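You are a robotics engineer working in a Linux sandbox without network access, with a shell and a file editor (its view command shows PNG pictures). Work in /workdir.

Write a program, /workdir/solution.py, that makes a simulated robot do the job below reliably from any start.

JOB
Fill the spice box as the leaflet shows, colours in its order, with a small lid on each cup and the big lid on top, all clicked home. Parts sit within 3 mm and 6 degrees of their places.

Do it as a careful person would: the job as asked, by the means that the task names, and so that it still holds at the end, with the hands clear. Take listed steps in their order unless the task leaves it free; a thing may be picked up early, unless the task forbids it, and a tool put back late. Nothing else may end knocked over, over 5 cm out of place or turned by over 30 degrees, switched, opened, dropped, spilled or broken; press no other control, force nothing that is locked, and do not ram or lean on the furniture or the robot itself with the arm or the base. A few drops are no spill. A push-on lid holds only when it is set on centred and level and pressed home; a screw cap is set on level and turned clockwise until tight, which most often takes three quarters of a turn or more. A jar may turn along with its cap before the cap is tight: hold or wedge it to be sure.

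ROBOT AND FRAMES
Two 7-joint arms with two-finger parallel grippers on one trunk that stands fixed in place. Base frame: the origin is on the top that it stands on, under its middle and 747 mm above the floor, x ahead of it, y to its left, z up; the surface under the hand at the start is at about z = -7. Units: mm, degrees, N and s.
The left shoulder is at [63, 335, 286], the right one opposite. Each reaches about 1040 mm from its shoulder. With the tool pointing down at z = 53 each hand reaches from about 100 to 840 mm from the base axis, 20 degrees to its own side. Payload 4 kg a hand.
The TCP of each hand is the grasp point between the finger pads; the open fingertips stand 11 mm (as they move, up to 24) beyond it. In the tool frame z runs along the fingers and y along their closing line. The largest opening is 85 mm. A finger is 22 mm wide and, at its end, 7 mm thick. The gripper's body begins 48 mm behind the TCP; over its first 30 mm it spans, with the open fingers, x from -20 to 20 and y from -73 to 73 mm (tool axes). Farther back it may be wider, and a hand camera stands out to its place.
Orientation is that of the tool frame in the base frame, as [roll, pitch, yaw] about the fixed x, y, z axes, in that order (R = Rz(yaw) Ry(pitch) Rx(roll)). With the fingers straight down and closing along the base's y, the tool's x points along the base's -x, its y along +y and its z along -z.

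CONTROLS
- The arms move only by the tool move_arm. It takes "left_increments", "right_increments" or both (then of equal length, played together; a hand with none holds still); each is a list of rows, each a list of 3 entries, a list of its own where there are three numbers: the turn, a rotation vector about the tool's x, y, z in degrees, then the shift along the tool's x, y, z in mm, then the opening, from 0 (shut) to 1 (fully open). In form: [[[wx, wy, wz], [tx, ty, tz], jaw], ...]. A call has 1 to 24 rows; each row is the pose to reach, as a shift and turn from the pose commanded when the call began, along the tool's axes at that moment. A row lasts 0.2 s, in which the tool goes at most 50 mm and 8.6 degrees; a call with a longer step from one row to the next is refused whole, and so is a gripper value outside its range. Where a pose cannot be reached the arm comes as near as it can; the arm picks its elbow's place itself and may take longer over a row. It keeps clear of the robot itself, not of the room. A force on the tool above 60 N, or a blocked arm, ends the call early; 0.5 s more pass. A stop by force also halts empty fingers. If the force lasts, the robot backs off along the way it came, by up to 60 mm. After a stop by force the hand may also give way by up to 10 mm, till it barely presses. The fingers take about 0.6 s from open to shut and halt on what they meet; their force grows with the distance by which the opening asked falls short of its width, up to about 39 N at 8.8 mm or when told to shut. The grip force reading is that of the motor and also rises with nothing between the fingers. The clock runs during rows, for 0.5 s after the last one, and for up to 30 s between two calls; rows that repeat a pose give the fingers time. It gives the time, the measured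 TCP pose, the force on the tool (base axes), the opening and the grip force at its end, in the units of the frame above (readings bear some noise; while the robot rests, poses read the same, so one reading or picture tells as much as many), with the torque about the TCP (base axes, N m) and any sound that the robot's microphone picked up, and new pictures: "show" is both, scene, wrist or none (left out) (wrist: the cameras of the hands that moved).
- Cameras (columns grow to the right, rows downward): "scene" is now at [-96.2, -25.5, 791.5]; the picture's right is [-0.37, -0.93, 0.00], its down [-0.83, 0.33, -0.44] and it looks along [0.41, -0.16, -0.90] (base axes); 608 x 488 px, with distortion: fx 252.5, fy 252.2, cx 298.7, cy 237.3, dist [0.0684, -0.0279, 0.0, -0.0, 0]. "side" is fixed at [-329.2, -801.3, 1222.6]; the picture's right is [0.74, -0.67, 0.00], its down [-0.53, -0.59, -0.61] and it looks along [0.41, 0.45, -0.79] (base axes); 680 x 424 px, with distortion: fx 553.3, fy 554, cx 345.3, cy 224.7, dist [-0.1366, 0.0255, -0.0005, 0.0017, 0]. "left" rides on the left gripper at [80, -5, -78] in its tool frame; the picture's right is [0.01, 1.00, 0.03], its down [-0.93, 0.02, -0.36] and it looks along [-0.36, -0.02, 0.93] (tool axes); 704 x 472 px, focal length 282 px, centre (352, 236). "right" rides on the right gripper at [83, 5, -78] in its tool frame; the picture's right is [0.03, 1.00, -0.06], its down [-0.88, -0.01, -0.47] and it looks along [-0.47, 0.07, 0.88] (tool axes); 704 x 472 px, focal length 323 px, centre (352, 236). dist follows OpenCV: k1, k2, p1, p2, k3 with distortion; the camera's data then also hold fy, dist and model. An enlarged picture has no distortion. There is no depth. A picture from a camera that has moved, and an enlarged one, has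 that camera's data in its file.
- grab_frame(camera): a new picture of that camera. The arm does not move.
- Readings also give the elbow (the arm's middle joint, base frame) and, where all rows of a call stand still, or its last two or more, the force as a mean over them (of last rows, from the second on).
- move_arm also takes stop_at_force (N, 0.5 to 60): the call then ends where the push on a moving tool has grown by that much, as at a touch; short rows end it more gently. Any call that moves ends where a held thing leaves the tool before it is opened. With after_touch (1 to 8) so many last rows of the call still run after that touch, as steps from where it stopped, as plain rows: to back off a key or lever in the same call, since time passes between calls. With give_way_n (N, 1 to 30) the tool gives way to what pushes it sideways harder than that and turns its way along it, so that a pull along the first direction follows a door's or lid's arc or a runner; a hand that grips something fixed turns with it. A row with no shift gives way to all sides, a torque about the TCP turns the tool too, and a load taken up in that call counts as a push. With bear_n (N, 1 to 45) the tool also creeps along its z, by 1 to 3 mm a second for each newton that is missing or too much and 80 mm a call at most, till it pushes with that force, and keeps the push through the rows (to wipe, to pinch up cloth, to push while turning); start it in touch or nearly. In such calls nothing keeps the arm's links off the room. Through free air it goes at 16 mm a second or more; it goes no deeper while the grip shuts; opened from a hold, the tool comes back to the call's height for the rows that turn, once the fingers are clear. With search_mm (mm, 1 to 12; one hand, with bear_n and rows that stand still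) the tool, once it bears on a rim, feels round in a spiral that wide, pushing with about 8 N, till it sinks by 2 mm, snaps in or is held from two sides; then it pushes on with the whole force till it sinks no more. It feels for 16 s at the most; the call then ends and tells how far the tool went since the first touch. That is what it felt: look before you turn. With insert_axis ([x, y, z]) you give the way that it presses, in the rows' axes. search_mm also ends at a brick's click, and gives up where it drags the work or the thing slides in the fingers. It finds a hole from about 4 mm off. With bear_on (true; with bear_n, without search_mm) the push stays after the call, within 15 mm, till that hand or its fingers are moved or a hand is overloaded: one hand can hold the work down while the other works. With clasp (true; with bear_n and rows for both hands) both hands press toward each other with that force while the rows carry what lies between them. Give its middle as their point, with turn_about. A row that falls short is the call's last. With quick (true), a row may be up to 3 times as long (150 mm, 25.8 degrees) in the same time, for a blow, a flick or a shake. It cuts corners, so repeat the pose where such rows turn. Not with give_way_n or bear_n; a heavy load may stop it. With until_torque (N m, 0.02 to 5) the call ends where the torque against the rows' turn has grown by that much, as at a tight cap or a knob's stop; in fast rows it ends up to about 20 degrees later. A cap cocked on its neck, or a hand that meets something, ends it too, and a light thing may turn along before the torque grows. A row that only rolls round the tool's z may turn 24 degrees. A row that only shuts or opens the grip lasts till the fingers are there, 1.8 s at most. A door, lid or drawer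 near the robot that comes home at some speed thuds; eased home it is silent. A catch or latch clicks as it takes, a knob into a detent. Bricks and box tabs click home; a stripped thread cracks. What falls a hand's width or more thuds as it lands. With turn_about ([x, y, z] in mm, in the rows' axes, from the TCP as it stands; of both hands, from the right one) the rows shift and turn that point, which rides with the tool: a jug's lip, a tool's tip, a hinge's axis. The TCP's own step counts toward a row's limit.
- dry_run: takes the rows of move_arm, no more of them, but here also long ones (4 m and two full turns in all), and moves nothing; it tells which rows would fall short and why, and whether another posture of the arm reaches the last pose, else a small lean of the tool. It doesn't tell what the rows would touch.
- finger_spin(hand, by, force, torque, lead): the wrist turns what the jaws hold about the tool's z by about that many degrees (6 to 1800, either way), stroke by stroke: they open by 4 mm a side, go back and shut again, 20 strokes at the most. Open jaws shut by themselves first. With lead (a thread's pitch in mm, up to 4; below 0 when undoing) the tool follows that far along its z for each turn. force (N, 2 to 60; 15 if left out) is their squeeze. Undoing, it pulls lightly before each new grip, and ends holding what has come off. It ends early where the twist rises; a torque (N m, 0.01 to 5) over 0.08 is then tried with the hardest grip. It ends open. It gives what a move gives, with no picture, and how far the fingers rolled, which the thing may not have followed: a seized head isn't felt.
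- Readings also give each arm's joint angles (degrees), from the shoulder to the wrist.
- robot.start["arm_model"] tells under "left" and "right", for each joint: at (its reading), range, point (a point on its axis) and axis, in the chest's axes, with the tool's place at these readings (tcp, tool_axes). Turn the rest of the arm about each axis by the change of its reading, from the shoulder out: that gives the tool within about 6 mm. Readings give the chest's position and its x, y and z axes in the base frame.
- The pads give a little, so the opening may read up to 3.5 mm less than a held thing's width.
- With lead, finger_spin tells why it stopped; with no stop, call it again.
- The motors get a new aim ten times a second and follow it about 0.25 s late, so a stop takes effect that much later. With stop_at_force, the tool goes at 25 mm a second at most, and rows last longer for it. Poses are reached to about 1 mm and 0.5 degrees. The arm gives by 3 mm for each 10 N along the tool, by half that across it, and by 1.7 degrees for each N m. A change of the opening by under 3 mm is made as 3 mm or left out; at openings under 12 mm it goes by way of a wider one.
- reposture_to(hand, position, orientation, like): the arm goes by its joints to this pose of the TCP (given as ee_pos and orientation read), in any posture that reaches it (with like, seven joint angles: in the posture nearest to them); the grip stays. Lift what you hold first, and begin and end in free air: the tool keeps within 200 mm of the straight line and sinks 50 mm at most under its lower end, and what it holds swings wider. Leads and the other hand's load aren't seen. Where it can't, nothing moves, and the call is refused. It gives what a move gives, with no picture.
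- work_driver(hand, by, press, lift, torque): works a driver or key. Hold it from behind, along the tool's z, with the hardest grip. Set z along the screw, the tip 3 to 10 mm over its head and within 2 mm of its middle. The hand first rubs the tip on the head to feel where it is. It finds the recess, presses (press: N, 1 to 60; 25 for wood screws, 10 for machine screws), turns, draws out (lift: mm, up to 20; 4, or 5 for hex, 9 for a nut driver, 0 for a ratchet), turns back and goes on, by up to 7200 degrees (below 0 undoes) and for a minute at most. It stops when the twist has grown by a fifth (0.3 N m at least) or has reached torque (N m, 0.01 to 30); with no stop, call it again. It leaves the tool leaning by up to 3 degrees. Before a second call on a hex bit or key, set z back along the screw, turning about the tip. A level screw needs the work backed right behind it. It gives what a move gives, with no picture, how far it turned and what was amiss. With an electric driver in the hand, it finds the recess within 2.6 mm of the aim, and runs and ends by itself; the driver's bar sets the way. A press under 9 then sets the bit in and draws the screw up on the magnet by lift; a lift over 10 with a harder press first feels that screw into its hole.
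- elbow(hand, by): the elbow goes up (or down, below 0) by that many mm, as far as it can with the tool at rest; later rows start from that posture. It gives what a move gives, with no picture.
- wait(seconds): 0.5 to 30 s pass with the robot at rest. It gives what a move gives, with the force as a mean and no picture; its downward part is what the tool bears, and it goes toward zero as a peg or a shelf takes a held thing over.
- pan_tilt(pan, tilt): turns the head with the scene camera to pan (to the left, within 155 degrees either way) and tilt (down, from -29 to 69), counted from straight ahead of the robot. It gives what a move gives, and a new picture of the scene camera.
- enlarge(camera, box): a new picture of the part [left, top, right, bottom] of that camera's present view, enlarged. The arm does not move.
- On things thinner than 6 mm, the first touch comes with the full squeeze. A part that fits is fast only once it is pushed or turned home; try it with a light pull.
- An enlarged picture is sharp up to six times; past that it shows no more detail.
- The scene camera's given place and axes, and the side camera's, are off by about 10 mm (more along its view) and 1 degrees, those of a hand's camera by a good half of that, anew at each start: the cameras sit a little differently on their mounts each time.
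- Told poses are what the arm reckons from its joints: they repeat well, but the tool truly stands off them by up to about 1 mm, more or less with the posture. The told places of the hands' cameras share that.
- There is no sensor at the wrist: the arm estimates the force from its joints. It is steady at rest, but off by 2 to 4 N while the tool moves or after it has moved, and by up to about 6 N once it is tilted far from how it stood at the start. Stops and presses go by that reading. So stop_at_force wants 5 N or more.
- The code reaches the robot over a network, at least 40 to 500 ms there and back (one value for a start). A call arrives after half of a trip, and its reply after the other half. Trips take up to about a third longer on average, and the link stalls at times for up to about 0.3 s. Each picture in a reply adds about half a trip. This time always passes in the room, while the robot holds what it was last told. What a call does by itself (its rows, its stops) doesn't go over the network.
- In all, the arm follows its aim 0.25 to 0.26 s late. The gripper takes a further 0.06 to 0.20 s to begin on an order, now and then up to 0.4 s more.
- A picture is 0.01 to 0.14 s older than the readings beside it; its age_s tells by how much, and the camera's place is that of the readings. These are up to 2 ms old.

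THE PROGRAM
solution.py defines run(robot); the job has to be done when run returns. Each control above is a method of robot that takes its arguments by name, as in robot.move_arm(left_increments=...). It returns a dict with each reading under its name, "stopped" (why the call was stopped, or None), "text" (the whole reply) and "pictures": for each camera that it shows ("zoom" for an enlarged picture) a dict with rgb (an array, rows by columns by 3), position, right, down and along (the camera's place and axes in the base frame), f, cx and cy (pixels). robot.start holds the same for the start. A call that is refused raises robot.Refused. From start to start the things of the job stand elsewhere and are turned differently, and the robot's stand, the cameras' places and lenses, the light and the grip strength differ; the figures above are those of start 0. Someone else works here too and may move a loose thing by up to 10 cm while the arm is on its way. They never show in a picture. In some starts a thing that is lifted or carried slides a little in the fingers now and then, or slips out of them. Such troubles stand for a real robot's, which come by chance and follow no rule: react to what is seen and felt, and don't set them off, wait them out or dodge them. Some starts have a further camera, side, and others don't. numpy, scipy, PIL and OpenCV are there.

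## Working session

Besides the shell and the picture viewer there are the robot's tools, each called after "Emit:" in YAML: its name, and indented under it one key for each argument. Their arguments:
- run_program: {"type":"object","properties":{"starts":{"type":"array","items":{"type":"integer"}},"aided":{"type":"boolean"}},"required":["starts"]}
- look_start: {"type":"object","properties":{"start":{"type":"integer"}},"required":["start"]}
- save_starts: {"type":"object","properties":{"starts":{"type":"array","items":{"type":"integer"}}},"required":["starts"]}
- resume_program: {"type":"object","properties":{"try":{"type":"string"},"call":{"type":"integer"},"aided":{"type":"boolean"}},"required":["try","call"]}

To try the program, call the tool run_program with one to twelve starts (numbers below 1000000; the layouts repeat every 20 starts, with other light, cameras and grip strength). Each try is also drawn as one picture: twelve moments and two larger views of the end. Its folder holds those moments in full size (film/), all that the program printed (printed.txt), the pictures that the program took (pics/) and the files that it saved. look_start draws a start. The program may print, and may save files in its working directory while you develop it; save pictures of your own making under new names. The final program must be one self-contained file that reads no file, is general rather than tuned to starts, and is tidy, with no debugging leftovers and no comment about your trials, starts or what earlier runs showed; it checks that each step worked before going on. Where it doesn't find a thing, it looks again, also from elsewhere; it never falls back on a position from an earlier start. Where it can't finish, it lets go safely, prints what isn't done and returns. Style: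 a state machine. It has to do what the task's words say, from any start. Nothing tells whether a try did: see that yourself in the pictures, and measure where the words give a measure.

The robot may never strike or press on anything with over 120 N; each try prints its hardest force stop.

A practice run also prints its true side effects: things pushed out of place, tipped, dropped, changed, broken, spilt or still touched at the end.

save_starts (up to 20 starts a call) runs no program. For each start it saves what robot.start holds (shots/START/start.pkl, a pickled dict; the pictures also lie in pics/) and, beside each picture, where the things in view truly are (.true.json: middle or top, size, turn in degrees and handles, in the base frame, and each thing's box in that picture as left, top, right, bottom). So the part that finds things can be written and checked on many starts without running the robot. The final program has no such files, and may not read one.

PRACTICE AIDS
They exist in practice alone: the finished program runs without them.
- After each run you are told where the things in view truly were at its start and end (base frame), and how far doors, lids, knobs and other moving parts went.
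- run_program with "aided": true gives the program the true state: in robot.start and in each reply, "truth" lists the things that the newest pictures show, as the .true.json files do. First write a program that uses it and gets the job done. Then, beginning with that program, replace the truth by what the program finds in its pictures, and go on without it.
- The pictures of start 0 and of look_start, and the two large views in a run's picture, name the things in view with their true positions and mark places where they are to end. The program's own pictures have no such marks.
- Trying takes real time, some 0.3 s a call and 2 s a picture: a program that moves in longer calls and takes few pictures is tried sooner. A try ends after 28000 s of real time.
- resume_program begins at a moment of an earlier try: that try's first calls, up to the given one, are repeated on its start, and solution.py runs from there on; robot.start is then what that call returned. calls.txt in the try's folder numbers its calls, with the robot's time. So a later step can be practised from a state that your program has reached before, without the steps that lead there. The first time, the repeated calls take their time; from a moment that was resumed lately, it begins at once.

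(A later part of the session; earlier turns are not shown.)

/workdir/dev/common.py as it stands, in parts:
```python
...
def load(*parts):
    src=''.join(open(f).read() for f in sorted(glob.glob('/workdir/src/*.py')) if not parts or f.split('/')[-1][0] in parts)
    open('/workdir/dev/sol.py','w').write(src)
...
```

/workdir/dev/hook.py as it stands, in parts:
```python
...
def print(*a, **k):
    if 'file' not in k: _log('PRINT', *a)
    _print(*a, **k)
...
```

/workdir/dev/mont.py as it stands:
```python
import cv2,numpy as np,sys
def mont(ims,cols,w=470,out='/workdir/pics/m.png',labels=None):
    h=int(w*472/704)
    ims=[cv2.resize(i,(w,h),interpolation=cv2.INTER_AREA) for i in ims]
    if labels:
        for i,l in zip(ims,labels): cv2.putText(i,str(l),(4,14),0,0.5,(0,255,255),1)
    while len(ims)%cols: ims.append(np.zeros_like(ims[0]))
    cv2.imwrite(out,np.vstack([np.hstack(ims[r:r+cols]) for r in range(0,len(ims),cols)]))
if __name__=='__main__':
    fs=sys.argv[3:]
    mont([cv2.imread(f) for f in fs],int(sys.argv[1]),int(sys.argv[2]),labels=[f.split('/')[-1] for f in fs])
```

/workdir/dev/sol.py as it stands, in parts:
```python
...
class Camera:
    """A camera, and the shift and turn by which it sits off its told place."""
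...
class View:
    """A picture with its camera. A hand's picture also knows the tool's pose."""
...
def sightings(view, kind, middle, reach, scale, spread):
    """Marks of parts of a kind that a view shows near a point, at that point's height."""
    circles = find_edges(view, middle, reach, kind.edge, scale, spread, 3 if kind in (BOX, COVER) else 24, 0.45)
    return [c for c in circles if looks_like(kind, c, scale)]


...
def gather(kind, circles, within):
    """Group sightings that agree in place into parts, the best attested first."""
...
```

Emit:
run_program:
  starts: [5000,5001,5002,5003,5004,5005,5006,5007,5008,5009]
  aided: false

```text
start 5000: the program ran to its end; ended at 614 s after 400 calls; force stops 0; side effects: none; picture: runs/025_start5000/film.png
truly, at the start (base frame, mm): round spice box middle [214.0, -113.0, 26.0], turned 100.0 degrees; mustard cup middle [324.0, 261.0, 16.0], turned 170.0 degrees; chilli cup middle [403.0, 76.0, 16.0], turned 169.0 degrees; fennel cup middle [148.0, 134.0, 13.0], turned 124.0 degrees; split gram cup middle [383.0, 184.0, 16.0], turned 46.0 degrees; cumin cup middle [239.0, 125.0, 16.0], turned 36.0 degrees; turmeric cup middle [311.0, 157.0, 16.0], turned 103.0 degrees; lentil cup middle [306.0, 78.0, 16.0], turned -102.0 degrees; small clear lid middle [213.0, -314.0, 8.0], turned 95.0 degrees; small clear lid middle [288.0, -319.0, 8.0], turned -92.0 degrees; small clear lid middle [420.0, -92.0, 5.0], turned 89.0 degrees; small clear lid middle [188.0, -395.0, 8.0], turned -49.0 degrees; small clear lid middle [273.0, -402.0, 8.0], turned 65.0 degrees; small clear lid middle [353.0, -361.0, 8.0], turned -150.0 degrees; small clear lid middle [193.0, -458.0, 8.0], turned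 -17.0 degrees; big window lid middle [327.0, -527.0, 13.0], turned 109.0 degrees
truly, at the end (base frame, mm): round spice box middle [214.0, -113.0, 26.0], turned 100.0 degrees; mustard cup middle [213.0, -112.0, 16.0], turned 113.0 degrees; chilli cup middle [268.0, -115.0, 16.0], turned 165.0 degrees; fennel cup middle [243.0, -68.0, 16.0], turned 100.0 degrees; split gram cup middle [188.0, -64.0, 16.0], turned -1.0 degrees; cumin cup middle [160.0, -111.0, 16.0], turned 3.0 degrees; turmeric cup middle [185.0, -159.0, 16.0], turned 95.0 degrees; lentil cup middle [238.0, -161.0, 16.0], turned -117.0 degrees; small clear lid middle [213.0, -112.0, 43.0], turned 63.0 degrees; small clear lid middle [268.0, -115.0, 43.0], turned -49.0 degrees; small clear lid middle [188.0, -64.0, 43.0], turned 66.0 degrees; small clear lid middle [160.0, -111.0, 43.0], turned 44.0 degrees; small clear lid middle [185.0, -159.0, 43.0], turned 170.0 degrees; small clear lid middle [243.0, -68.0, 43.0], turned -97.0 degrees; small clear lid middle [238.0, -161.0, 43.0], turned 71.0 degrees; big window lid middle [214.0, -113.0, 70.0], turned -160.0 degrees
The spice box is filled and closed.

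start 5001: the program ran to its end; ended at 676 s after 368 calls; force stops 0; side effects: none; picture: runs/025_start5001/film.png
truly, at the start (base frame, mm): round spice box middle [303.0, -77.0, 32.0], turned -86.0 degrees; cumin cup middle [162.0, 143.0, 22.0], turned -74.0 degrees; fennel cup middle [349.0, 182.0, 22.0], turned 4.0 degrees; mustard cup middle [270.0, 327.0, 22.0], turned -18.0 degrees; split gram cup middle [344.0, 270.0, 22.0], turned -112.0 degrees; chilli cup middle [278.0, 115.0, 22.0], turned -97.0 degrees; turmeric cup middle [180.0, 342.0, 22.0], turned -32.0 degrees; lentil cup middle [274.0, 226.0, 22.0], turned 69.0 degrees; small clear lid middle [189.0, -247.0, 14.0], turned 173.0 degrees; small clear lid middle [292.0, -229.0, 14.0], turned 41.0 degrees; small clear lid middle [367.0, -220.0, 14.0], turned 166.0 degrees; small clear lid middle [223.0, -321.0, 14.0], turned 177.0 degrees; small clear lid middle [294.0, -319.0, 14.0], turned -43.0 degrees; small clear lid middle [371.0, -301.0, 14.0], turned 63.0 degrees; small clear lid middle [195.0, -385.0, 14.0], turned 102.0 degrees; big window lid middle [351.0, -445.0, 18.0], turned 32.0 degrees
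truly, at the end (base frame, mm): round spice box middle [303.0, -77.0, 32.0], turned -86.0 degrees; cumin cup middle [304.0, -76.0, 22.0], turned -105.0 degrees; fennel cup middle [360.0, -74.0, 22.0], turned 8.0 degrees; mustard cup middle [330.0, -26.0, 22.0], turned -85.0 degrees; split gram cup middle [272.0, -28.0, 22.0], turned -160.0 degrees; chilli cup middle [247.0, -80.0, 22.0], turned -123.0 degrees; turmeric cup middle [278.0, -127.0, 22.0], turned 36.0 degrees; lentil cup middle [335.0, -124.0, 22.0], turned 37.0 degrees; small clear lid middle [330.0, -26.0, 50.0], turned 121.0 degrees; small clear lid middle [360.0, -74.0, 50.0], turned 71.0 degrees; small clear lid middle [335.0, -124.0, 50.0], turned -132.0 degrees; small clear lid middle [272.0, -28.0, 50.0], turned 179.0 degrees; small clear lid middle [247.0, -80.0, 50.0], turned 38.0 degrees; small clear lid middle [304.0, -76.0, 50.0], turned 89.0 degrees; small clear lid middle [278.0, -127.0, 50.0], turned 167.0 degrees; big window lid middle [303.0, -77.0, 78.0], turned 99.0 degrees
The spice box is filled and closed.

start 5002: the program ran to its end; ended at 471 s after 343 calls; force stops 0; side effects: none; picture: runs/025_start5002/film.png
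truly, at the start (base frame, mm): round spice box middle [326.0, 51.0, 26.0], turned -113.0 degrees; cumin cup middle [192.0, -282.0, 16.0], turned 73.0 degrees; fennel cup middle [266.0, 497.0, 16.0], turned -46.0 degrees; mustard cup middle [353.0, 251.0, 16.0], turned 148.0 degrees; split gram cup middle [465.0, 365.0, 16.0], turned -172.0 degrees; lentil cup middle [363.0, 469.0, 16.0], turned -44.0 degrees; chilli cup middle [364.0, 333.0, 16.0], turned 178.0 degrees; turmeric cup middle [438.0, 275.0, 16.0], turned 29.0 degrees; small clear lid middle [193.0, -142.0, 8.0], turned -163.0 degrees; small clear lid middle [287.0, -135.0, 8.0], turned -41.0 degrees; small clear lid middle [379.0, -140.0, 8.0], turned 138.0 degrees; small clear lid middle [197.0, -215.0, 8.0], turned 43.0 degrees; small clear lid middle [277.0, -205.0, 8.0], turned -168.0 degrees; small clear lid middle [398.0, -212.0, 8.0], turned 108.0 degrees; small clear lid middle [259.0, 342.0, 8.0], turned -49.0 degrees; big window lid middle [314.0, -337.0, 12.0], turned -104.0 degrees
truly, at the end (base frame, mm): round spice box middle [326.0, 51.0, 26.0], turned -113.0 degrees; cumin cup middle [326.0, 51.0, 16.0], turned 30.0 degrees; fennel cup middle [380.0, 46.0, 16.0], turned -111.0 degrees; mustard cup middle [357.0, 96.0, 16.0], turned 125.0 degrees; split gram cup middle [303.0, 102.0, 16.0], turned 140.0 degrees; lentil cup middle [270.0, 57.0, 16.0], turned -106.0 degrees; chilli cup middle [293.0, 6.0, 16.0], turned 123.0 degrees; turmeric cup middle [348.0, 1.0, 16.0], turned -12.0 degrees; small clear lid middle [303.0, 102.0, 43.0], turned -133.0 degrees; small clear lid middle [380.0, 46.0, 43.0], turned -3.0 degrees; small clear lid middle [348.0, 1.0, 43.0], turned 145.0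 degrees; small clear lid middle [357.0, 96.0, 43.0], turned 65.0 degrees; small clear lid middle [270.0, 57.0, 43.0], turned -137.0 degrees; small clear lid middle [293.0, 6.0, 43.0], turned 112.0 degrees; small clear lid middle [326.0, 51.0, 43.0], turned -98.0 degrees; big window lid middle [326.0, 51.0, 70.0], turned -48.0 degrees
The spice box is filled and closed.

start 5003: the program ran to its end; ended at 574 s after 396 calls; force stops 0; side effects: none; picture: runs/025_start5003/film.png
truly, at the start (base frame, mm): round spice box middle [281.0, 4.0, 32.0], turned 163.0 degrees; fennel cup middle [318.0, 377.0, 22.0], turned -138.0 degrees; turmeric cup middle [391.0, 216.0, 22.0], turned 24.0 degrees; mustard cup middle [391.0, 321.0, 22.0], turned 108.0 degrees; split gram cup middle [442.0, 60.0, 18.0], turned -73.0 degrees; lentil cup middle [302.0, 269.0, 22.0], turned -97.0 degrees; cumin cup middle [207.0, 252.0, 22.0], turned 179.0 degrees; chilli cup middle [215.0, 431.0, 22.0], turned -11.0 degrees; small clear lid middle [231.0, -231.0, 14.0], turned 136.0 degrees; small clear lid middle [321.0, -200.0, 14.0], turned 62.0 degrees; small clear lid middle [392.0, -220.0, 14.0], turned 155.0 degrees; small clear lid middle [238.0, -305.0, 14.0], turned -18.0 degrees; small clear lid middle [301.0, -268.0, 14.0], turned -86.0 degrees; small clear lid middle [392.0, -286.0, 14.0], turned 54.0 degrees; small clear lid middle [253.0, -378.0, 14.0], turned 96.0 degrees; big window lid middle [386.0, -418.0, 19.0], turned -44.0 degrees
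truly, at the end (base frame, mm): round spice box middle [281.0, 3.0, 32.0], turned 163.0 degrees; fennel cup middle [281.0, 3.0, 22.0], turned 156.0 degrees; turmeric cup middle [334.0, 4.0, 22.0], turned -7.0 degrees; mustard cup middle [307.0, 50.0, 22.0], turned 60.0 degrees; split gram cup middle [254.0, 48.0, 22.0], turned -55.0 degrees; lentil cup middle [227.0, 3.0, 22.0], turned -130.0 degrees; cumin cup middle [256.0, -42.0, 22.0], turned 144.0 degrees; chilli cup middle [308.0, -41.0, 22.0], turned -100.0 degrees; small clear lid middle [308.0, -41.0, 48.0], turned 109.0 degrees; small clear lid middle [307.0, 50.0, 48.0], turned 91.0 degrees; small clear lid middle [334.0, 4.0, 48.0], turned 164.0 degrees; small clear lid middle [281.0, 3.0, 48.0], turned 31.0 degrees; small clear lid middle [227.0, 3.0, 48.0], turned -65.0 degrees; small clear lid middle [256.0, -42.0, 48.0], turned 57.0 degrees; small clear lid middle [254.0, 48.0, 48.0], turned 173.0 degrees; big window lid middle [281.0, 3.0, 74.0], turned 28.0 degrees
The spice box is filled and closed.

start 5004: the program ran to its end; ended at 605 s after 372 calls; force stops 0; side effects: none; picture: runs/025_start5004/film.png
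truly, at the start (base frame, mm): round spice box middle [434.0, 84.0, 29.0], turned 88.0 degrees; fennel cup middle [225.0, 395.0, 14.0], turned -133.0 degrees; turmeric cup middle [505.0, 306.0, 18.0], turned -53.0 degrees; mustard cup middle [337.0, 335.0, 18.0], turned 140.0 degrees; split gram cup middle [422.0, 355.0, 18.0], turned -8.0 degrees; lentil cup middle [406.0, 289.0, 18.0], turned 59.0 degrees; cumin cup middle [501.0, 394.0, 18.0], turned -8.0 degrees; chilli cup middle [423.0, 444.0, 18.0], turned 106.0 degrees; small clear lid middle [241.0, -107.0, 9.0], turned 146.0 degrees; small clear lid middle [333.0, -105.0, 9.0], turned 137.0 degrees; small clear lid middle [425.0, -108.0, 9.0], turned -108.0 degrees; small clear lid middle [255.0, -199.0, 9.0], turned 8.0 degrees; small clear lid middle [329.0, -182.0, 9.0], turned 35.0 degrees; small clear lid middle [396.0, -177.0, 9.0], turned 33.0 degrees; small clear lid middle [241.0, -268.0, 9.0], turned -45.0 degrees; big window lid middle [369.0, -318.0, 14.0], turned 174.0 degrees
truly, at the end (base frame, mm): round spice box middle [435.0, 84.0, 29.0], turned 88.0 degrees; fennel cup middle [436.0, 84.0, 18.0], turned 173.0 degrees; turmeric cup middle [493.0, 79.0, 18.0], turned -65.0 degrees; mustard cup middle [467.0, 132.0, 18.0], turned 128.0 degrees; split gram cup middle [410.0, 136.0, 18.0], turned -86.0 degrees; lentil cup middle [377.0, 89.0, 18.0], turned 43.0 degrees; cumin cup middle [401.0, 36.0, 18.0], turned -57.0 degrees; chilli cup middle [460.0, 32.0, 18.0], turned 37.0 degrees; small clear lid middle [436.0, 84.0, 47.0], turned -180.0 degrees; small clear lid middle [410.0, 136.0, 47.0], turned 151.0 degrees; small clear lid middle [493.0, 79.0, 47.0], turned -58.0 degrees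; small clear lid middle [401.0, 36.0, 47.0], turned 37.0 degrees; small clear lid middle [377.0, 89.0, 47.0], turned 45.0 degrees; small clear lid middle [467.0, 132.0, 47.0], turned 48.0 degrees; small clear lid middle [460.0, 32.0, 47.0], turned -54.0 degrees; big window lid middle [435.0, 84.0, 75.0], turned -140.0 degrees
The spice box is filled and closed.

start 5005: the program ran to its end; ended at 541 s after 383 calls; force stops 0; side effects: none; picture: runs/025_start5005/film.png
truly, at the start (base frame, mm): round spice box middle [369.0, 8.0, 25.0], turned -74.0 degrees; cumin cup middle [358.0, 397.0, 15.0], turned 141.0 degrees; fennel cup middle [317.0, 235.0, 15.0], turned 157.0 degrees; mustard cup middle [174.0, 416.0, 11.0], turned 11.0 degrees; split gram cup middle [424.0, 223.0, 15.0], turned 32.0 degrees; chilli cup middle [322.0, -236.0, 15.0], turned -19.0 degrees; turmeric cup middle [345.0, 294.0, 15.0], turned -81.0 degrees; lentil cup middle [231.0, 332.0, 15.0], turned -96.0 degrees; small clear lid middle [240.0, -158.0, 7.0], turned 134.0 degrees; small clear lid middle [341.0, -159.0, 7.0], turned -74.0 degrees; small clear lid middle [428.0, -154.0, 7.0], turned -37.0 degrees; small clear lid middle [216.0, -231.0, 7.0], turned 70.0 degrees; small clear lid middle [429.0, -240.0, 7.0], turned 0.0 degrees; small clear lid middle [419.0, 317.0, 7.0], turned -46.0 degrees; small clear lid middle [195.0, -333.0, 7.0], turned -114.0 degrees; big window lid middle [366.0, -361.0, 11.0], turned -26.0 degrees
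truly, at the end (base frame, mm): round spice box middle [369.0, 8.0, 25.0], turned -74.0 degrees; cumin cup middle [370.0, 7.0, 15.0], turned 82.0 degrees; fennel cup middle [425.0, 7.0, 15.0], turned 119.0 degrees; mustard cup middle [398.0, 54.0, 15.0], turned -66.0 degrees; split gram cup middle [343.0, 55.0, 15.0], turned 5.0 degrees; chilli cup middle [313.0, 9.0, 15.0], turned -31.0 degrees; turmeric cup middle [341.0, -41.0, 15.0], turned -141.0 degrees; lentil cup middle [396.0, -42.0, 15.0], turned -146.0 degrees; small clear lid middle [370.0, 7.0, 42.0], turned 157.0 degrees; small clear lid middle [425.0, 7.0, 42.0], turned -77.0 degrees; small clear lid middle [396.0, -42.0, 42.0], turned -22.0 degrees; small clear lid middle [343.0, 55.0, 42.0], turned 100.0 degrees; small clear lid middle [313.0, 9.0, 42.0], turned -20.0 degrees; small clear lid middle [341.0, -41.0, 42.0], turned -112.0 degrees; small clear lid middle [398.0, 54.0, 42.0], turned -180.0 degrees; big window lid middle [369.0, 8.0, 69.0], turned 27.0 degrees
The spice box is filled and closed.

start 5006: the program ran to its end; ended at 782 s after 427 calls; force stops 0; side effects: none; picture: runs/025_start5006/film.png
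truly, at the start (base frame, mm): round spice box middle [357.0, -47.0, 28.0], turned -106.0 degrees; cumin cup middle [327.0, 374.0, 18.0], turned -152.0 degrees; fennel cup middle [186.0, -285.0, 18.0], turned 35.0 degrees; lentil cup middle [417.0, 123.0, 18.0], turned 19.0 degrees; split gram cup middle [402.0, 195.0, 18.0], turned -124.0 degrees; turmeric cup middle [170.0, -359.0, 18.0], turned 99.0 degrees; mustard cup middle [208.0, -196.0, 18.0], turned 89.0 degrees; chilli cup middle [317.0, 264.0, 18.0], turned -148.0 degrees; small clear lid middle [239.0, 219.0, 10.0], turned 82.0 degrees; small clear lid middle [303.0, -210.0, 10.0], turned -7.0 degrees; small clear lid middle [407.0, 307.0, 10.0], turned 123.0 degrees; small clear lid middle [374.0, -248.0, 10.0], turned 161.0 degrees; small clear lid middle [285.0, -294.0, 10.0], turned -104.0 degrees; small clear lid middle [365.0, -323.0, 10.0], turned 81.0 degrees; small clear lid middle [242.0, 334.0, 10.0], turned -83.0 degrees; big window lid middle [277.0, -438.0, 15.0], turned 83.0 degrees
truly, at the end (base frame, mm): round spice box middle [358.0, -46.0, 28.0], turned -106.0 degrees; cumin cup middle [357.0, -46.0, 18.0], turned 148.0 degrees; fennel cup middle [414.0, -52.0, 18.0], turned -8.0 degrees; lentil cup middle [390.0, -1.0, 18.0], turned 13.0 degrees; split gram cup middle [336.0, 5.0, 18.0], turned -101.0 degrees; turmeric cup middle [303.0, -40.0, 18.0], turned 33.0 degrees; mustard cup middle [325.0, -91.0, 18.0], turned 105.0 degrees; chilli cup middle [381.0, -97.0, 18.0], turned -125.0 degrees; small clear lid middle [414.0, -52.0, 45.0], turned 67.0 degrees; small clear lid middle [357.0, -46.0, 45.0], turned 7.0 degrees; small clear lid middle [325.0, -91.0, 45.0], turned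 69.0 degrees; small clear lid middle [390.0, -1.0, 45.0], turned 177.0 degrees; small clear lid middle [381.0, -97.0, 45.0], turned -83.0 degrees; small clear lid middle [336.0, 5.0, 45.0], turned 160.0 degrees; small clear lid middle [303.0, -40.0, 45.0], turned -126.0 degrees; big window lid middle [358.0, -46.0, 72.0], turned 158.0 degrees
close_cup: the cup is not where it was
The spice box is filled and closed.

start 5007: the program ran to its end; ended at 608 s after 382 calls; force stops 0; side effects: none; picture: runs/025_start5007/film.png
truly, at the start (base frame, mm): round spice box middle [275.0, -70.0, 32.0], turned 41.0 degrees; cumin cup middle [367.0, 258.0, 21.0], turned 159.0 degrees; fennel cup middle [33.0, 166.0, 17.0], turned -67.0 degrees; mustard cup middle [303.0, 284.0, 21.0], turned -174.0 degrees; split gram cup middle [308.0, 123.0, 21.0], turned 164.0 degrees; chilli cup middle [395.0, 167.0, 21.0], turned 60.0 degrees; turmeric cup middle [416.0, -251.0, 21.0], turned -70.0 degrees; lentil cup middle [242.0, 343.0, 21.0], turned 92.0 degrees; small clear lid middle [224.0, -267.0, 13.0], turned -47.0 degrees; small clear lid middle [325.0, -264.0, 13.0], turned -5.0 degrees; small clear lid middle [320.0, 190.0, 13.0], turned 56.0 degrees; small clear lid middle [239.0, -338.0, 13.0], turned 76.0 degrees; small clear lid middle [307.0, -345.0, 13.0], turned 150.0 degrees; small clear lid middle [437.0, -324.0, 13.0], turned 139.0 degrees; small clear lid middle [246.0, -406.0, 13.0], turned -173.0 degrees; big window lid middle [378.0, -459.0, 17.0], turned -124.0 degrees
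truly, at the end (base frame, mm): round spice box middle [275.0, -70.0, 32.0], turned 41.0 degrees; cumin cup middle [275.0, -70.0, 22.0], turned 110.0 degrees; fennel cup middle [333.0, -67.0, 22.0], turned 169.0 degrees; mustard cup middle [302.0, -17.0, 22.0], turned 111.0 degrees; split gram cup middle [243.0, -21.0, 22.0], turned 142.0 degrees; chilli cup middle [216.0, -73.0, 22.0], turned 32.0 degrees; turmeric cup middle [248.0, -123.0, 22.0], turned -49.0 degrees; lentil cup middle [306.0, -120.0, 22.0], turned 73.0 degrees; small clear lid middle [302.0, -17.0, 51.0], turned -58.0 degrees; small clear lid middle [333.0, -67.0, 51.0], turned -5.0 degrees; small clear lid middle [243.0, -21.0, 51.0], turned 67.0 degrees; small clear lid middle [275.0, -70.0, 51.0], turned 75.0 degrees; small clear lid middle [216.0, -73.0, 51.0], turned -132.0 degrees; small clear lid middle [306.0, -120.0, 51.0], turned 164.0 degrees; small clear lid middle [248.0, -123.0, 51.0], turned -103.0 degrees; big window lid middle [275.0, -70.0, 79.0], turned -52.0 degrees
The spice box is filled and closed.

start 5008: the program ran to its end; ended at 844 s after 436 calls; force stops 0; side effects: none; picture: runs/025_start5008/film.png
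truly, at the start (base frame, mm): round spice box middle [280.0, 24.0, 28.0], turned -25.0 degrees; fennel cup middle [455.0, 252.0, 17.0], turned -49.0 degrees; chilli cup middle [284.0, 242.0, 17.0], turned -31.0 degrees; turmeric cup middle [357.0, 376.0, 17.0], turned 3.0 degrees; split gram cup middle [243.0, 458.0, 17.0], turned -50.0 degrees; cumin cup middle [375.0, 293.0, 17.0], turned 95.0 degrees; mustard cup middle [285.0, -331.0, 17.0], turned -33.0 degrees; lentil cup middle [435.0, 368.0, 17.0], turned -74.0 degrees; small clear lid middle [269.0, -147.0, 8.0], turned 154.0 degrees; small clear lid middle [377.0, -164.0, 8.0], turned -135.0 degrees; small clear lid middle [457.0, 87.0, 4.0], turned -99.0 degrees; small clear lid middle [277.0, -247.0, 8.0], turned -76.0 degrees; small clear lid middle [348.0, -231.0, 8.0], turned 154.0 degrees; small clear lid middle [449.0, -224.0, 8.0], turned -131.0 degrees; small clear lid middle [376.0, 199.0, 8.0], turned -91.0 degrees; big window lid middle [416.0, -381.0, 13.0], turned -92.0 degrees
truly, at the end (base frame, mm): round spice box middle [280.0, 24.0, 28.0], turned -25.0 degrees; fennel cup middle [279.0, 24.0, 17.0], turned -92.0 degrees; chilli cup middle [338.0, 26.0, 17.0], turned -77.0 degrees; turmeric cup middle [307.0, 76.0, 17.0], turned -66.0 degrees; split gram cup middle [249.0, 74.0, 17.0], turned -139.0 degrees; cumin cup middle [221.0, 23.0, 17.0], turned 53.0 degrees; mustard cup middle [251.0, -27.0, 17.0], turned 25.0 degrees; lentil cup middle [310.0, -25.0, 17.0], turned -134.0 degrees; small clear lid middle [307.0, 76.0, 46.0], turned 160.0 degrees; small clear lid middle [310.0, -25.0, 46.0], turned -128.0 degrees; small clear lid middle [279.0, 24.0, 46.0], turned -122.0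 degrees; small clear lid middle [221.0, 23.0, 46.0], turned -54.0 degrees; small clear lid middle [338.0, 26.0, 46.0], turned 142.0 degrees; small clear lid middle [251.0, -27.0, 46.0], turned -74.0 degrees; small clear lid middle [249.0, 74.0, 46.0], turned -122.0 degrees; big window lid middle [280.0, 24.0, 75.0], turned -25.0 degrees
pick: the fingers shut to 0.0 mm and so have missed the knob
The spice box is filled and closed.

start 5009: the program ran to its end; ended at 709 s after 389 calls; force stops 0; side effects: none; picture: runs/025_start5009/film.png
truly, at the start (base frame, mm): round spice box middle [332.0, 15.0, 32.0], turned -11.0 degrees; cumin cup middle [478.0, 241.0, 23.0], turned -100.0 degrees; fennel cup middle [379.0, 202.0, 23.0], turned -27.0 degrees; mustard cup middle [221.0, 393.0, 19.0], turned 115.0 degrees; split gram cup middle [456.0, 335.0, 23.0], turned -90.0 degrees; chilli cup middle [307.0, 225.0, 23.0], turned -12.0 degrees; turmeric cup middle [394.0, 388.0, 23.0], turned -8.0 degrees; lentil cup middle [400.0, 290.0, 23.0], turned -177.0 degrees; small clear lid middle [270.0, -159.0, 15.0], turned 7.0 degrees; small clear lid middle [336.0, -163.0, 15.0], turned -58.0 degrees; small clear lid middle [450.0, -176.0, 15.0], turned -63.0 degrees; small clear lid middle [229.0, -252.0, 15.0], turned 95.0 degrees; small clear lid middle [348.0, -250.0, 15.0], turned 122.0 degrees; small clear lid middle [410.0, -262.0, 15.0], turned -180.0 degrees; small clear lid middle [243.0, -316.0, 15.0], turned 49.0 degrees; big window lid middle [375.0, -383.0, 19.0], turned -8.0 degrees
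truly, at the end (base frame, mm): round spice box middle [332.0, 15.0, 32.0], turned -11.0 degrees; cumin cup middle [333.0, 15.0, 23.0], turned -137.0 degrees; fennel cup middle [385.0, 11.0, 23.0], turned -40.0 degrees; mustard cup middle [361.0, 58.0, 23.0], turned 52.0 degrees; split gram cup middle [310.0, 62.0, 23.0], turned -138.0 degrees; chilli cup middle [280.0, 18.0, 23.0], turned -20.0 degrees; turmeric cup middle [302.0, -28.0, 23.0], turned -73.0 degrees; lentil cup middle [355.0, -33.0, 23.0], turned 138.0 degrees; small clear lid middle [361.0, 58.0, 49.0], turned -13.0 degrees; small clear lid middle [302.0, -28.0, 49.0], turned -53.0 degrees; small clear lid middle [355.0, -33.0, 49.0], turned -62.0 degrees; small clear lid middle [333.0, 15.0, 49.0], turned 120.0 degrees; small clear lid middle [280.0, 18.0, 49.0], turned 134.0 degrees; small clear lid middle [385.0, 11.0, 49.0], turned -174.0 degrees; small clear lid middle [310.0, 62.0, 49.0], turned 76.0 degrees; big window lid middle [332.0, 15.0, 74.0], turned 53.0 degrees
The spice box is filled and closed.
```

```bash
cd /workdir && cat > dev/ring.py <<'E'
import sys,numpy as np
for l in sys.stdin:
    v=np.array(l.split(),float); p=v[1::2]+1j*v[2::2]; z=p[1:]-p[0]; w=np.r_[0,np.exp(1j*np.pi/3*np.arange(6))]
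    a=(z[1:]/w[1:]).mean(); print(int(v[0]),'ring r %.1f turn %.0f worst %.1f'%(abs(a),np.degrees(np.angle(a)),abs(z-a*w).max()))
E
python3 dev/ring.py <<'E'
5000 214 -113 213 -112 268 -115 243 -68 188 -64 160 -111 185 -159 238 -161
5001 303 -77 304 -76 360 -74 330 -26 272 -28 247 -80 278 -127 335 -124
5002 326 51 326 51 380 46 357 96 303 102 270 57 293 6 348 1
5003 281 3 281 3 334 4 307 50 254 48 227 3 256 -42 308 -41
5004 435 84 436 84 493 79 467 132 410 136 377 89 401 36 460 32
5005 369 8 370 7 425 7 398 54 343 55 313 9 341 -41 396 -42
5006 358 -46 357 -46 414 -52 390 -1 336 5 303 -40 325 -91 381 -97
5007 275 -70 275 -70 333 -67 302 -17 243 -21 216 -73 248 -123 306 -120
5008 280 24 279 24 338 26 307 76 249 74 221 23 251 -27 310 -25
5009 332 15 333 15 385 11 361 58 310 62 280 18 302 -28 355 -33
E
for r in 5006 5008; do echo $r; grep -n "scene" runs/025_start$r/calls.txt | cut -c1-80 | tail -3; ls runs/025_start$r/pics | grep png | tr '\n' ' ' | sed 's/.png//g' | cut -c1-1200; done
```

```text
5000 ring r 54.2 turn -2 worst 1.4
5001 ring r 56.9 turn 3 worst 1.4
5002 ring r 55.3 turn -6 worst 1.3
5003 ring r 52.7 turn 1 worst 1.5
5004 ring r 58.1 turn -5 worst 1.1
5005 ring r 55.6 turn -1 worst 1.8
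5006 ring r 55.7 turn -6 worst 1.0
5007 ring r 58.9 turn 3 worst 1.0
5008 ring r 58.4 turn 2 worst 1.2
5009 ring r 52.4 turn -4 worst 1.0
5006
000_left 000_right 000_scene 000_side 001_left 002_right 016_scene 017_zoom 018_zoom 019_zoom 020_zoom 021_zoom 025_left 029_left 032_left 038_left 042_left 046_left 051_left 054_left 060_left 067_right 071_right 074_right 078_right 082_right 087_right 092_right 095_right 101_right 110_zoom 120_zoom 121_zoom 126_zoom 134_zoom 135_zoom 146_zoom 149_zoom 159_zoom 160_zoom 165_zoom 171_zoom 172_zoom 182_zoom 189_zoom 200_zoom 201_zoom 205_zoom 211_zoom 212_zoom 221_zoom 225_zoom 235_zoom 236_zoom 240_zoom 248_zoom 249_zoom 258_zoom 264_zoom 274_zoom 275_zoom 279_zoom 284_zoom 285_zoom 295_zoom 298_zoom 309_zoom 310_zoom 314_zoom 319_zoom 320_zoom 330_zoom 333_zoom 343_zoom 358_zoom 359_zoom 362_left 365_left 368_left 372_left 377_left 382_right 385_right 388_right 391_right 395_right 402_zoom 405_zoom 415_zoom 416_zoom 420_zoom 427_zoom 428_zoom 438_zoom 444_zoom 453_zoom 454_zoom 473_zoom 
5008
000_left 000_right 000_scene 000_side 001_left 002_right 016_scene 017_zoom 018_zoom 019_zoom 020_zoom 021_zoom 025_left 029_left 032_left 036_left 040_left 045_left 049_left 052_left 058_left 064_right 067_right 071_right 075_right 079_right 084_right 088_right 091_right 096_right 103_zoom 113_zoom 114_zoom 118_zoom 130_zoom 131_zoom 142_zoom 149_zoom 159_zoom 160_zoom 164_zoom 176_zoom 177_zoom 187_zoom 196_zoom 209_zoom 210_zoom 214_left 217_left 220_left 224_left 229_left 234_right 237_right 240_right 245_right 249_right 255_zoom 263_zoom 272_zoom 273_zoom 278_zoom 286_zoom 287_zoom 297_zoom 300_zoom 309_zoom 310_zoom 314_zoom 322_zoom 323_zoom 333_zoom 336_zoom 346_zoom 347_zoom 351_zoom 358_zoom 359_zoom 369_zoom 375_zoom 384_zoom 385_zoom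 389_zoom 398_zoom 399_zoom 409_zoom 417_zoom 427_zoom 428_zoom 432_zoom 442_zoom 443_zoom 452_zoom 458_zoom 468_zoom 469_zoom 483_zoom 
```

```bash
cd /workdir && cat > dev/m.py <<'E'
import sys,cv2,numpy as np,glob
cols,w=int(sys.argv[1]),int(sys.argv[2]); ims=[]
for a in sys.argv[3:]:
    r,n=a.split(':'); f=sorted(glob.glob(f'/workdir/runs/*_start{r}/pics/{int(n):03d}_*.png'))[-1]
    im=cv2.resize(cv2.imread(f),(w,int(w*.72)),interpolation=cv2.INTER_AREA); cv2.putText(im,a,(4,16),0,.55,(0,255,255),2); ims.append(im)
ims+=[ims[0]*0]*(-len(ims)%cols)
cv2.imwrite('/workdir/pics/m.png',np.vstack([np.hstack(ims[i:i+cols]) for i in range(0,len(ims),cols)]))
E
python3 dev/m.py 3 420 5006:20 5006:343 5006:358 5008:21 5008:196 5008:210
```

```text
(no output)
```

View /workdir/pics/m.png

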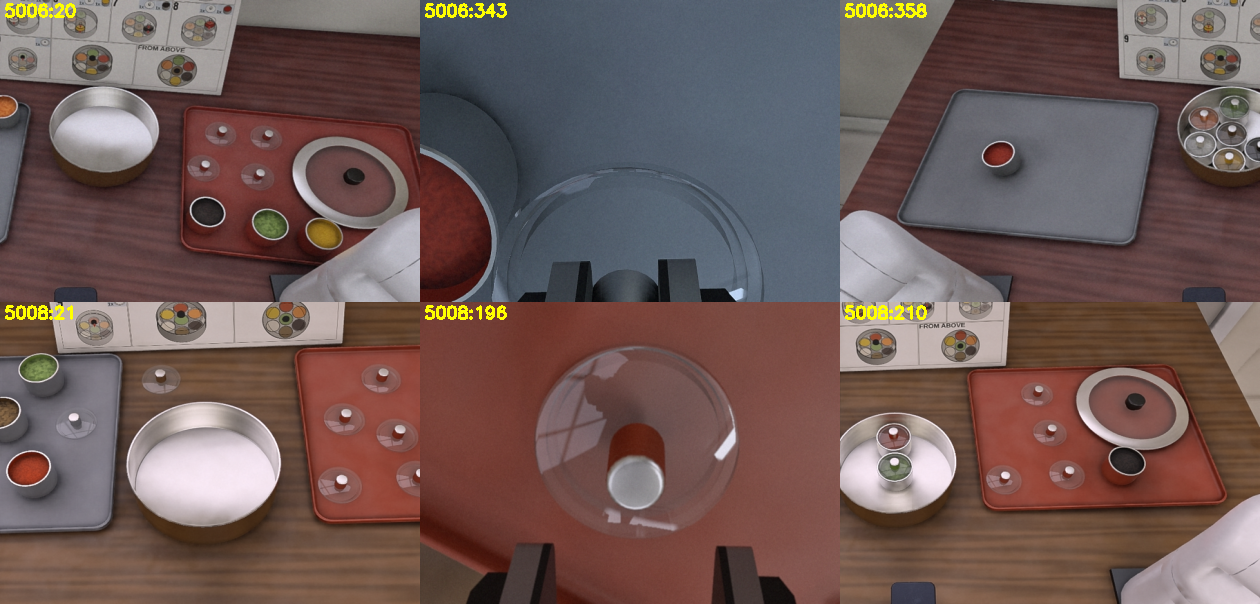

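```bash
cd /workdir/dev && cat > where.py <<'E'
from common import *
def view(r,n):
    f=sorted(glob.glob(f'/workdir/runs/*_start{r}/pics/{int(n):03d}_*.png'))[-1]
    j=json.load(open(f[:-4]+'.json')); j=j.get('camera',j) if isinstance(j.get('camera'),dict) else j
    return View(dict(j,rgb=cv2.imread(f)[...,::-1]),Camera('x',1,1))
r,kind,scale,z=sys.argv[1],globals()[sys.argv[2]],float(sys.argv[3]),float(sys.argv[4])
for group in sys.argv[5:]:
    cs=[c for n in group.split(',') for y in (-250,250) for c in sightings(view(r,n),kind,np.array([290,y,z]),300,scale,.12)]
    print(group,sorted(tuple(int(round(x)) for x in p.mark[:2]) for p in gather(kind,cs,10)))
E
python3 where.py 5008 LID 1.06 20 64,67,71 234,237,240; sed -n '1,2p' ../runs/025_start5008/calls.txt | cut -c1-200
```

```text
64,67,71 [(267, -148), (275, -245), (346, -230), (375, -163), (448, -223), (456, 84)]
234,237,240 [(268, -148), (274, -245), (284, 26), (352, 28), (361, -232), (447, -223)]
1 0.3 s grab_frame
2 1.1 s grab_frame
```

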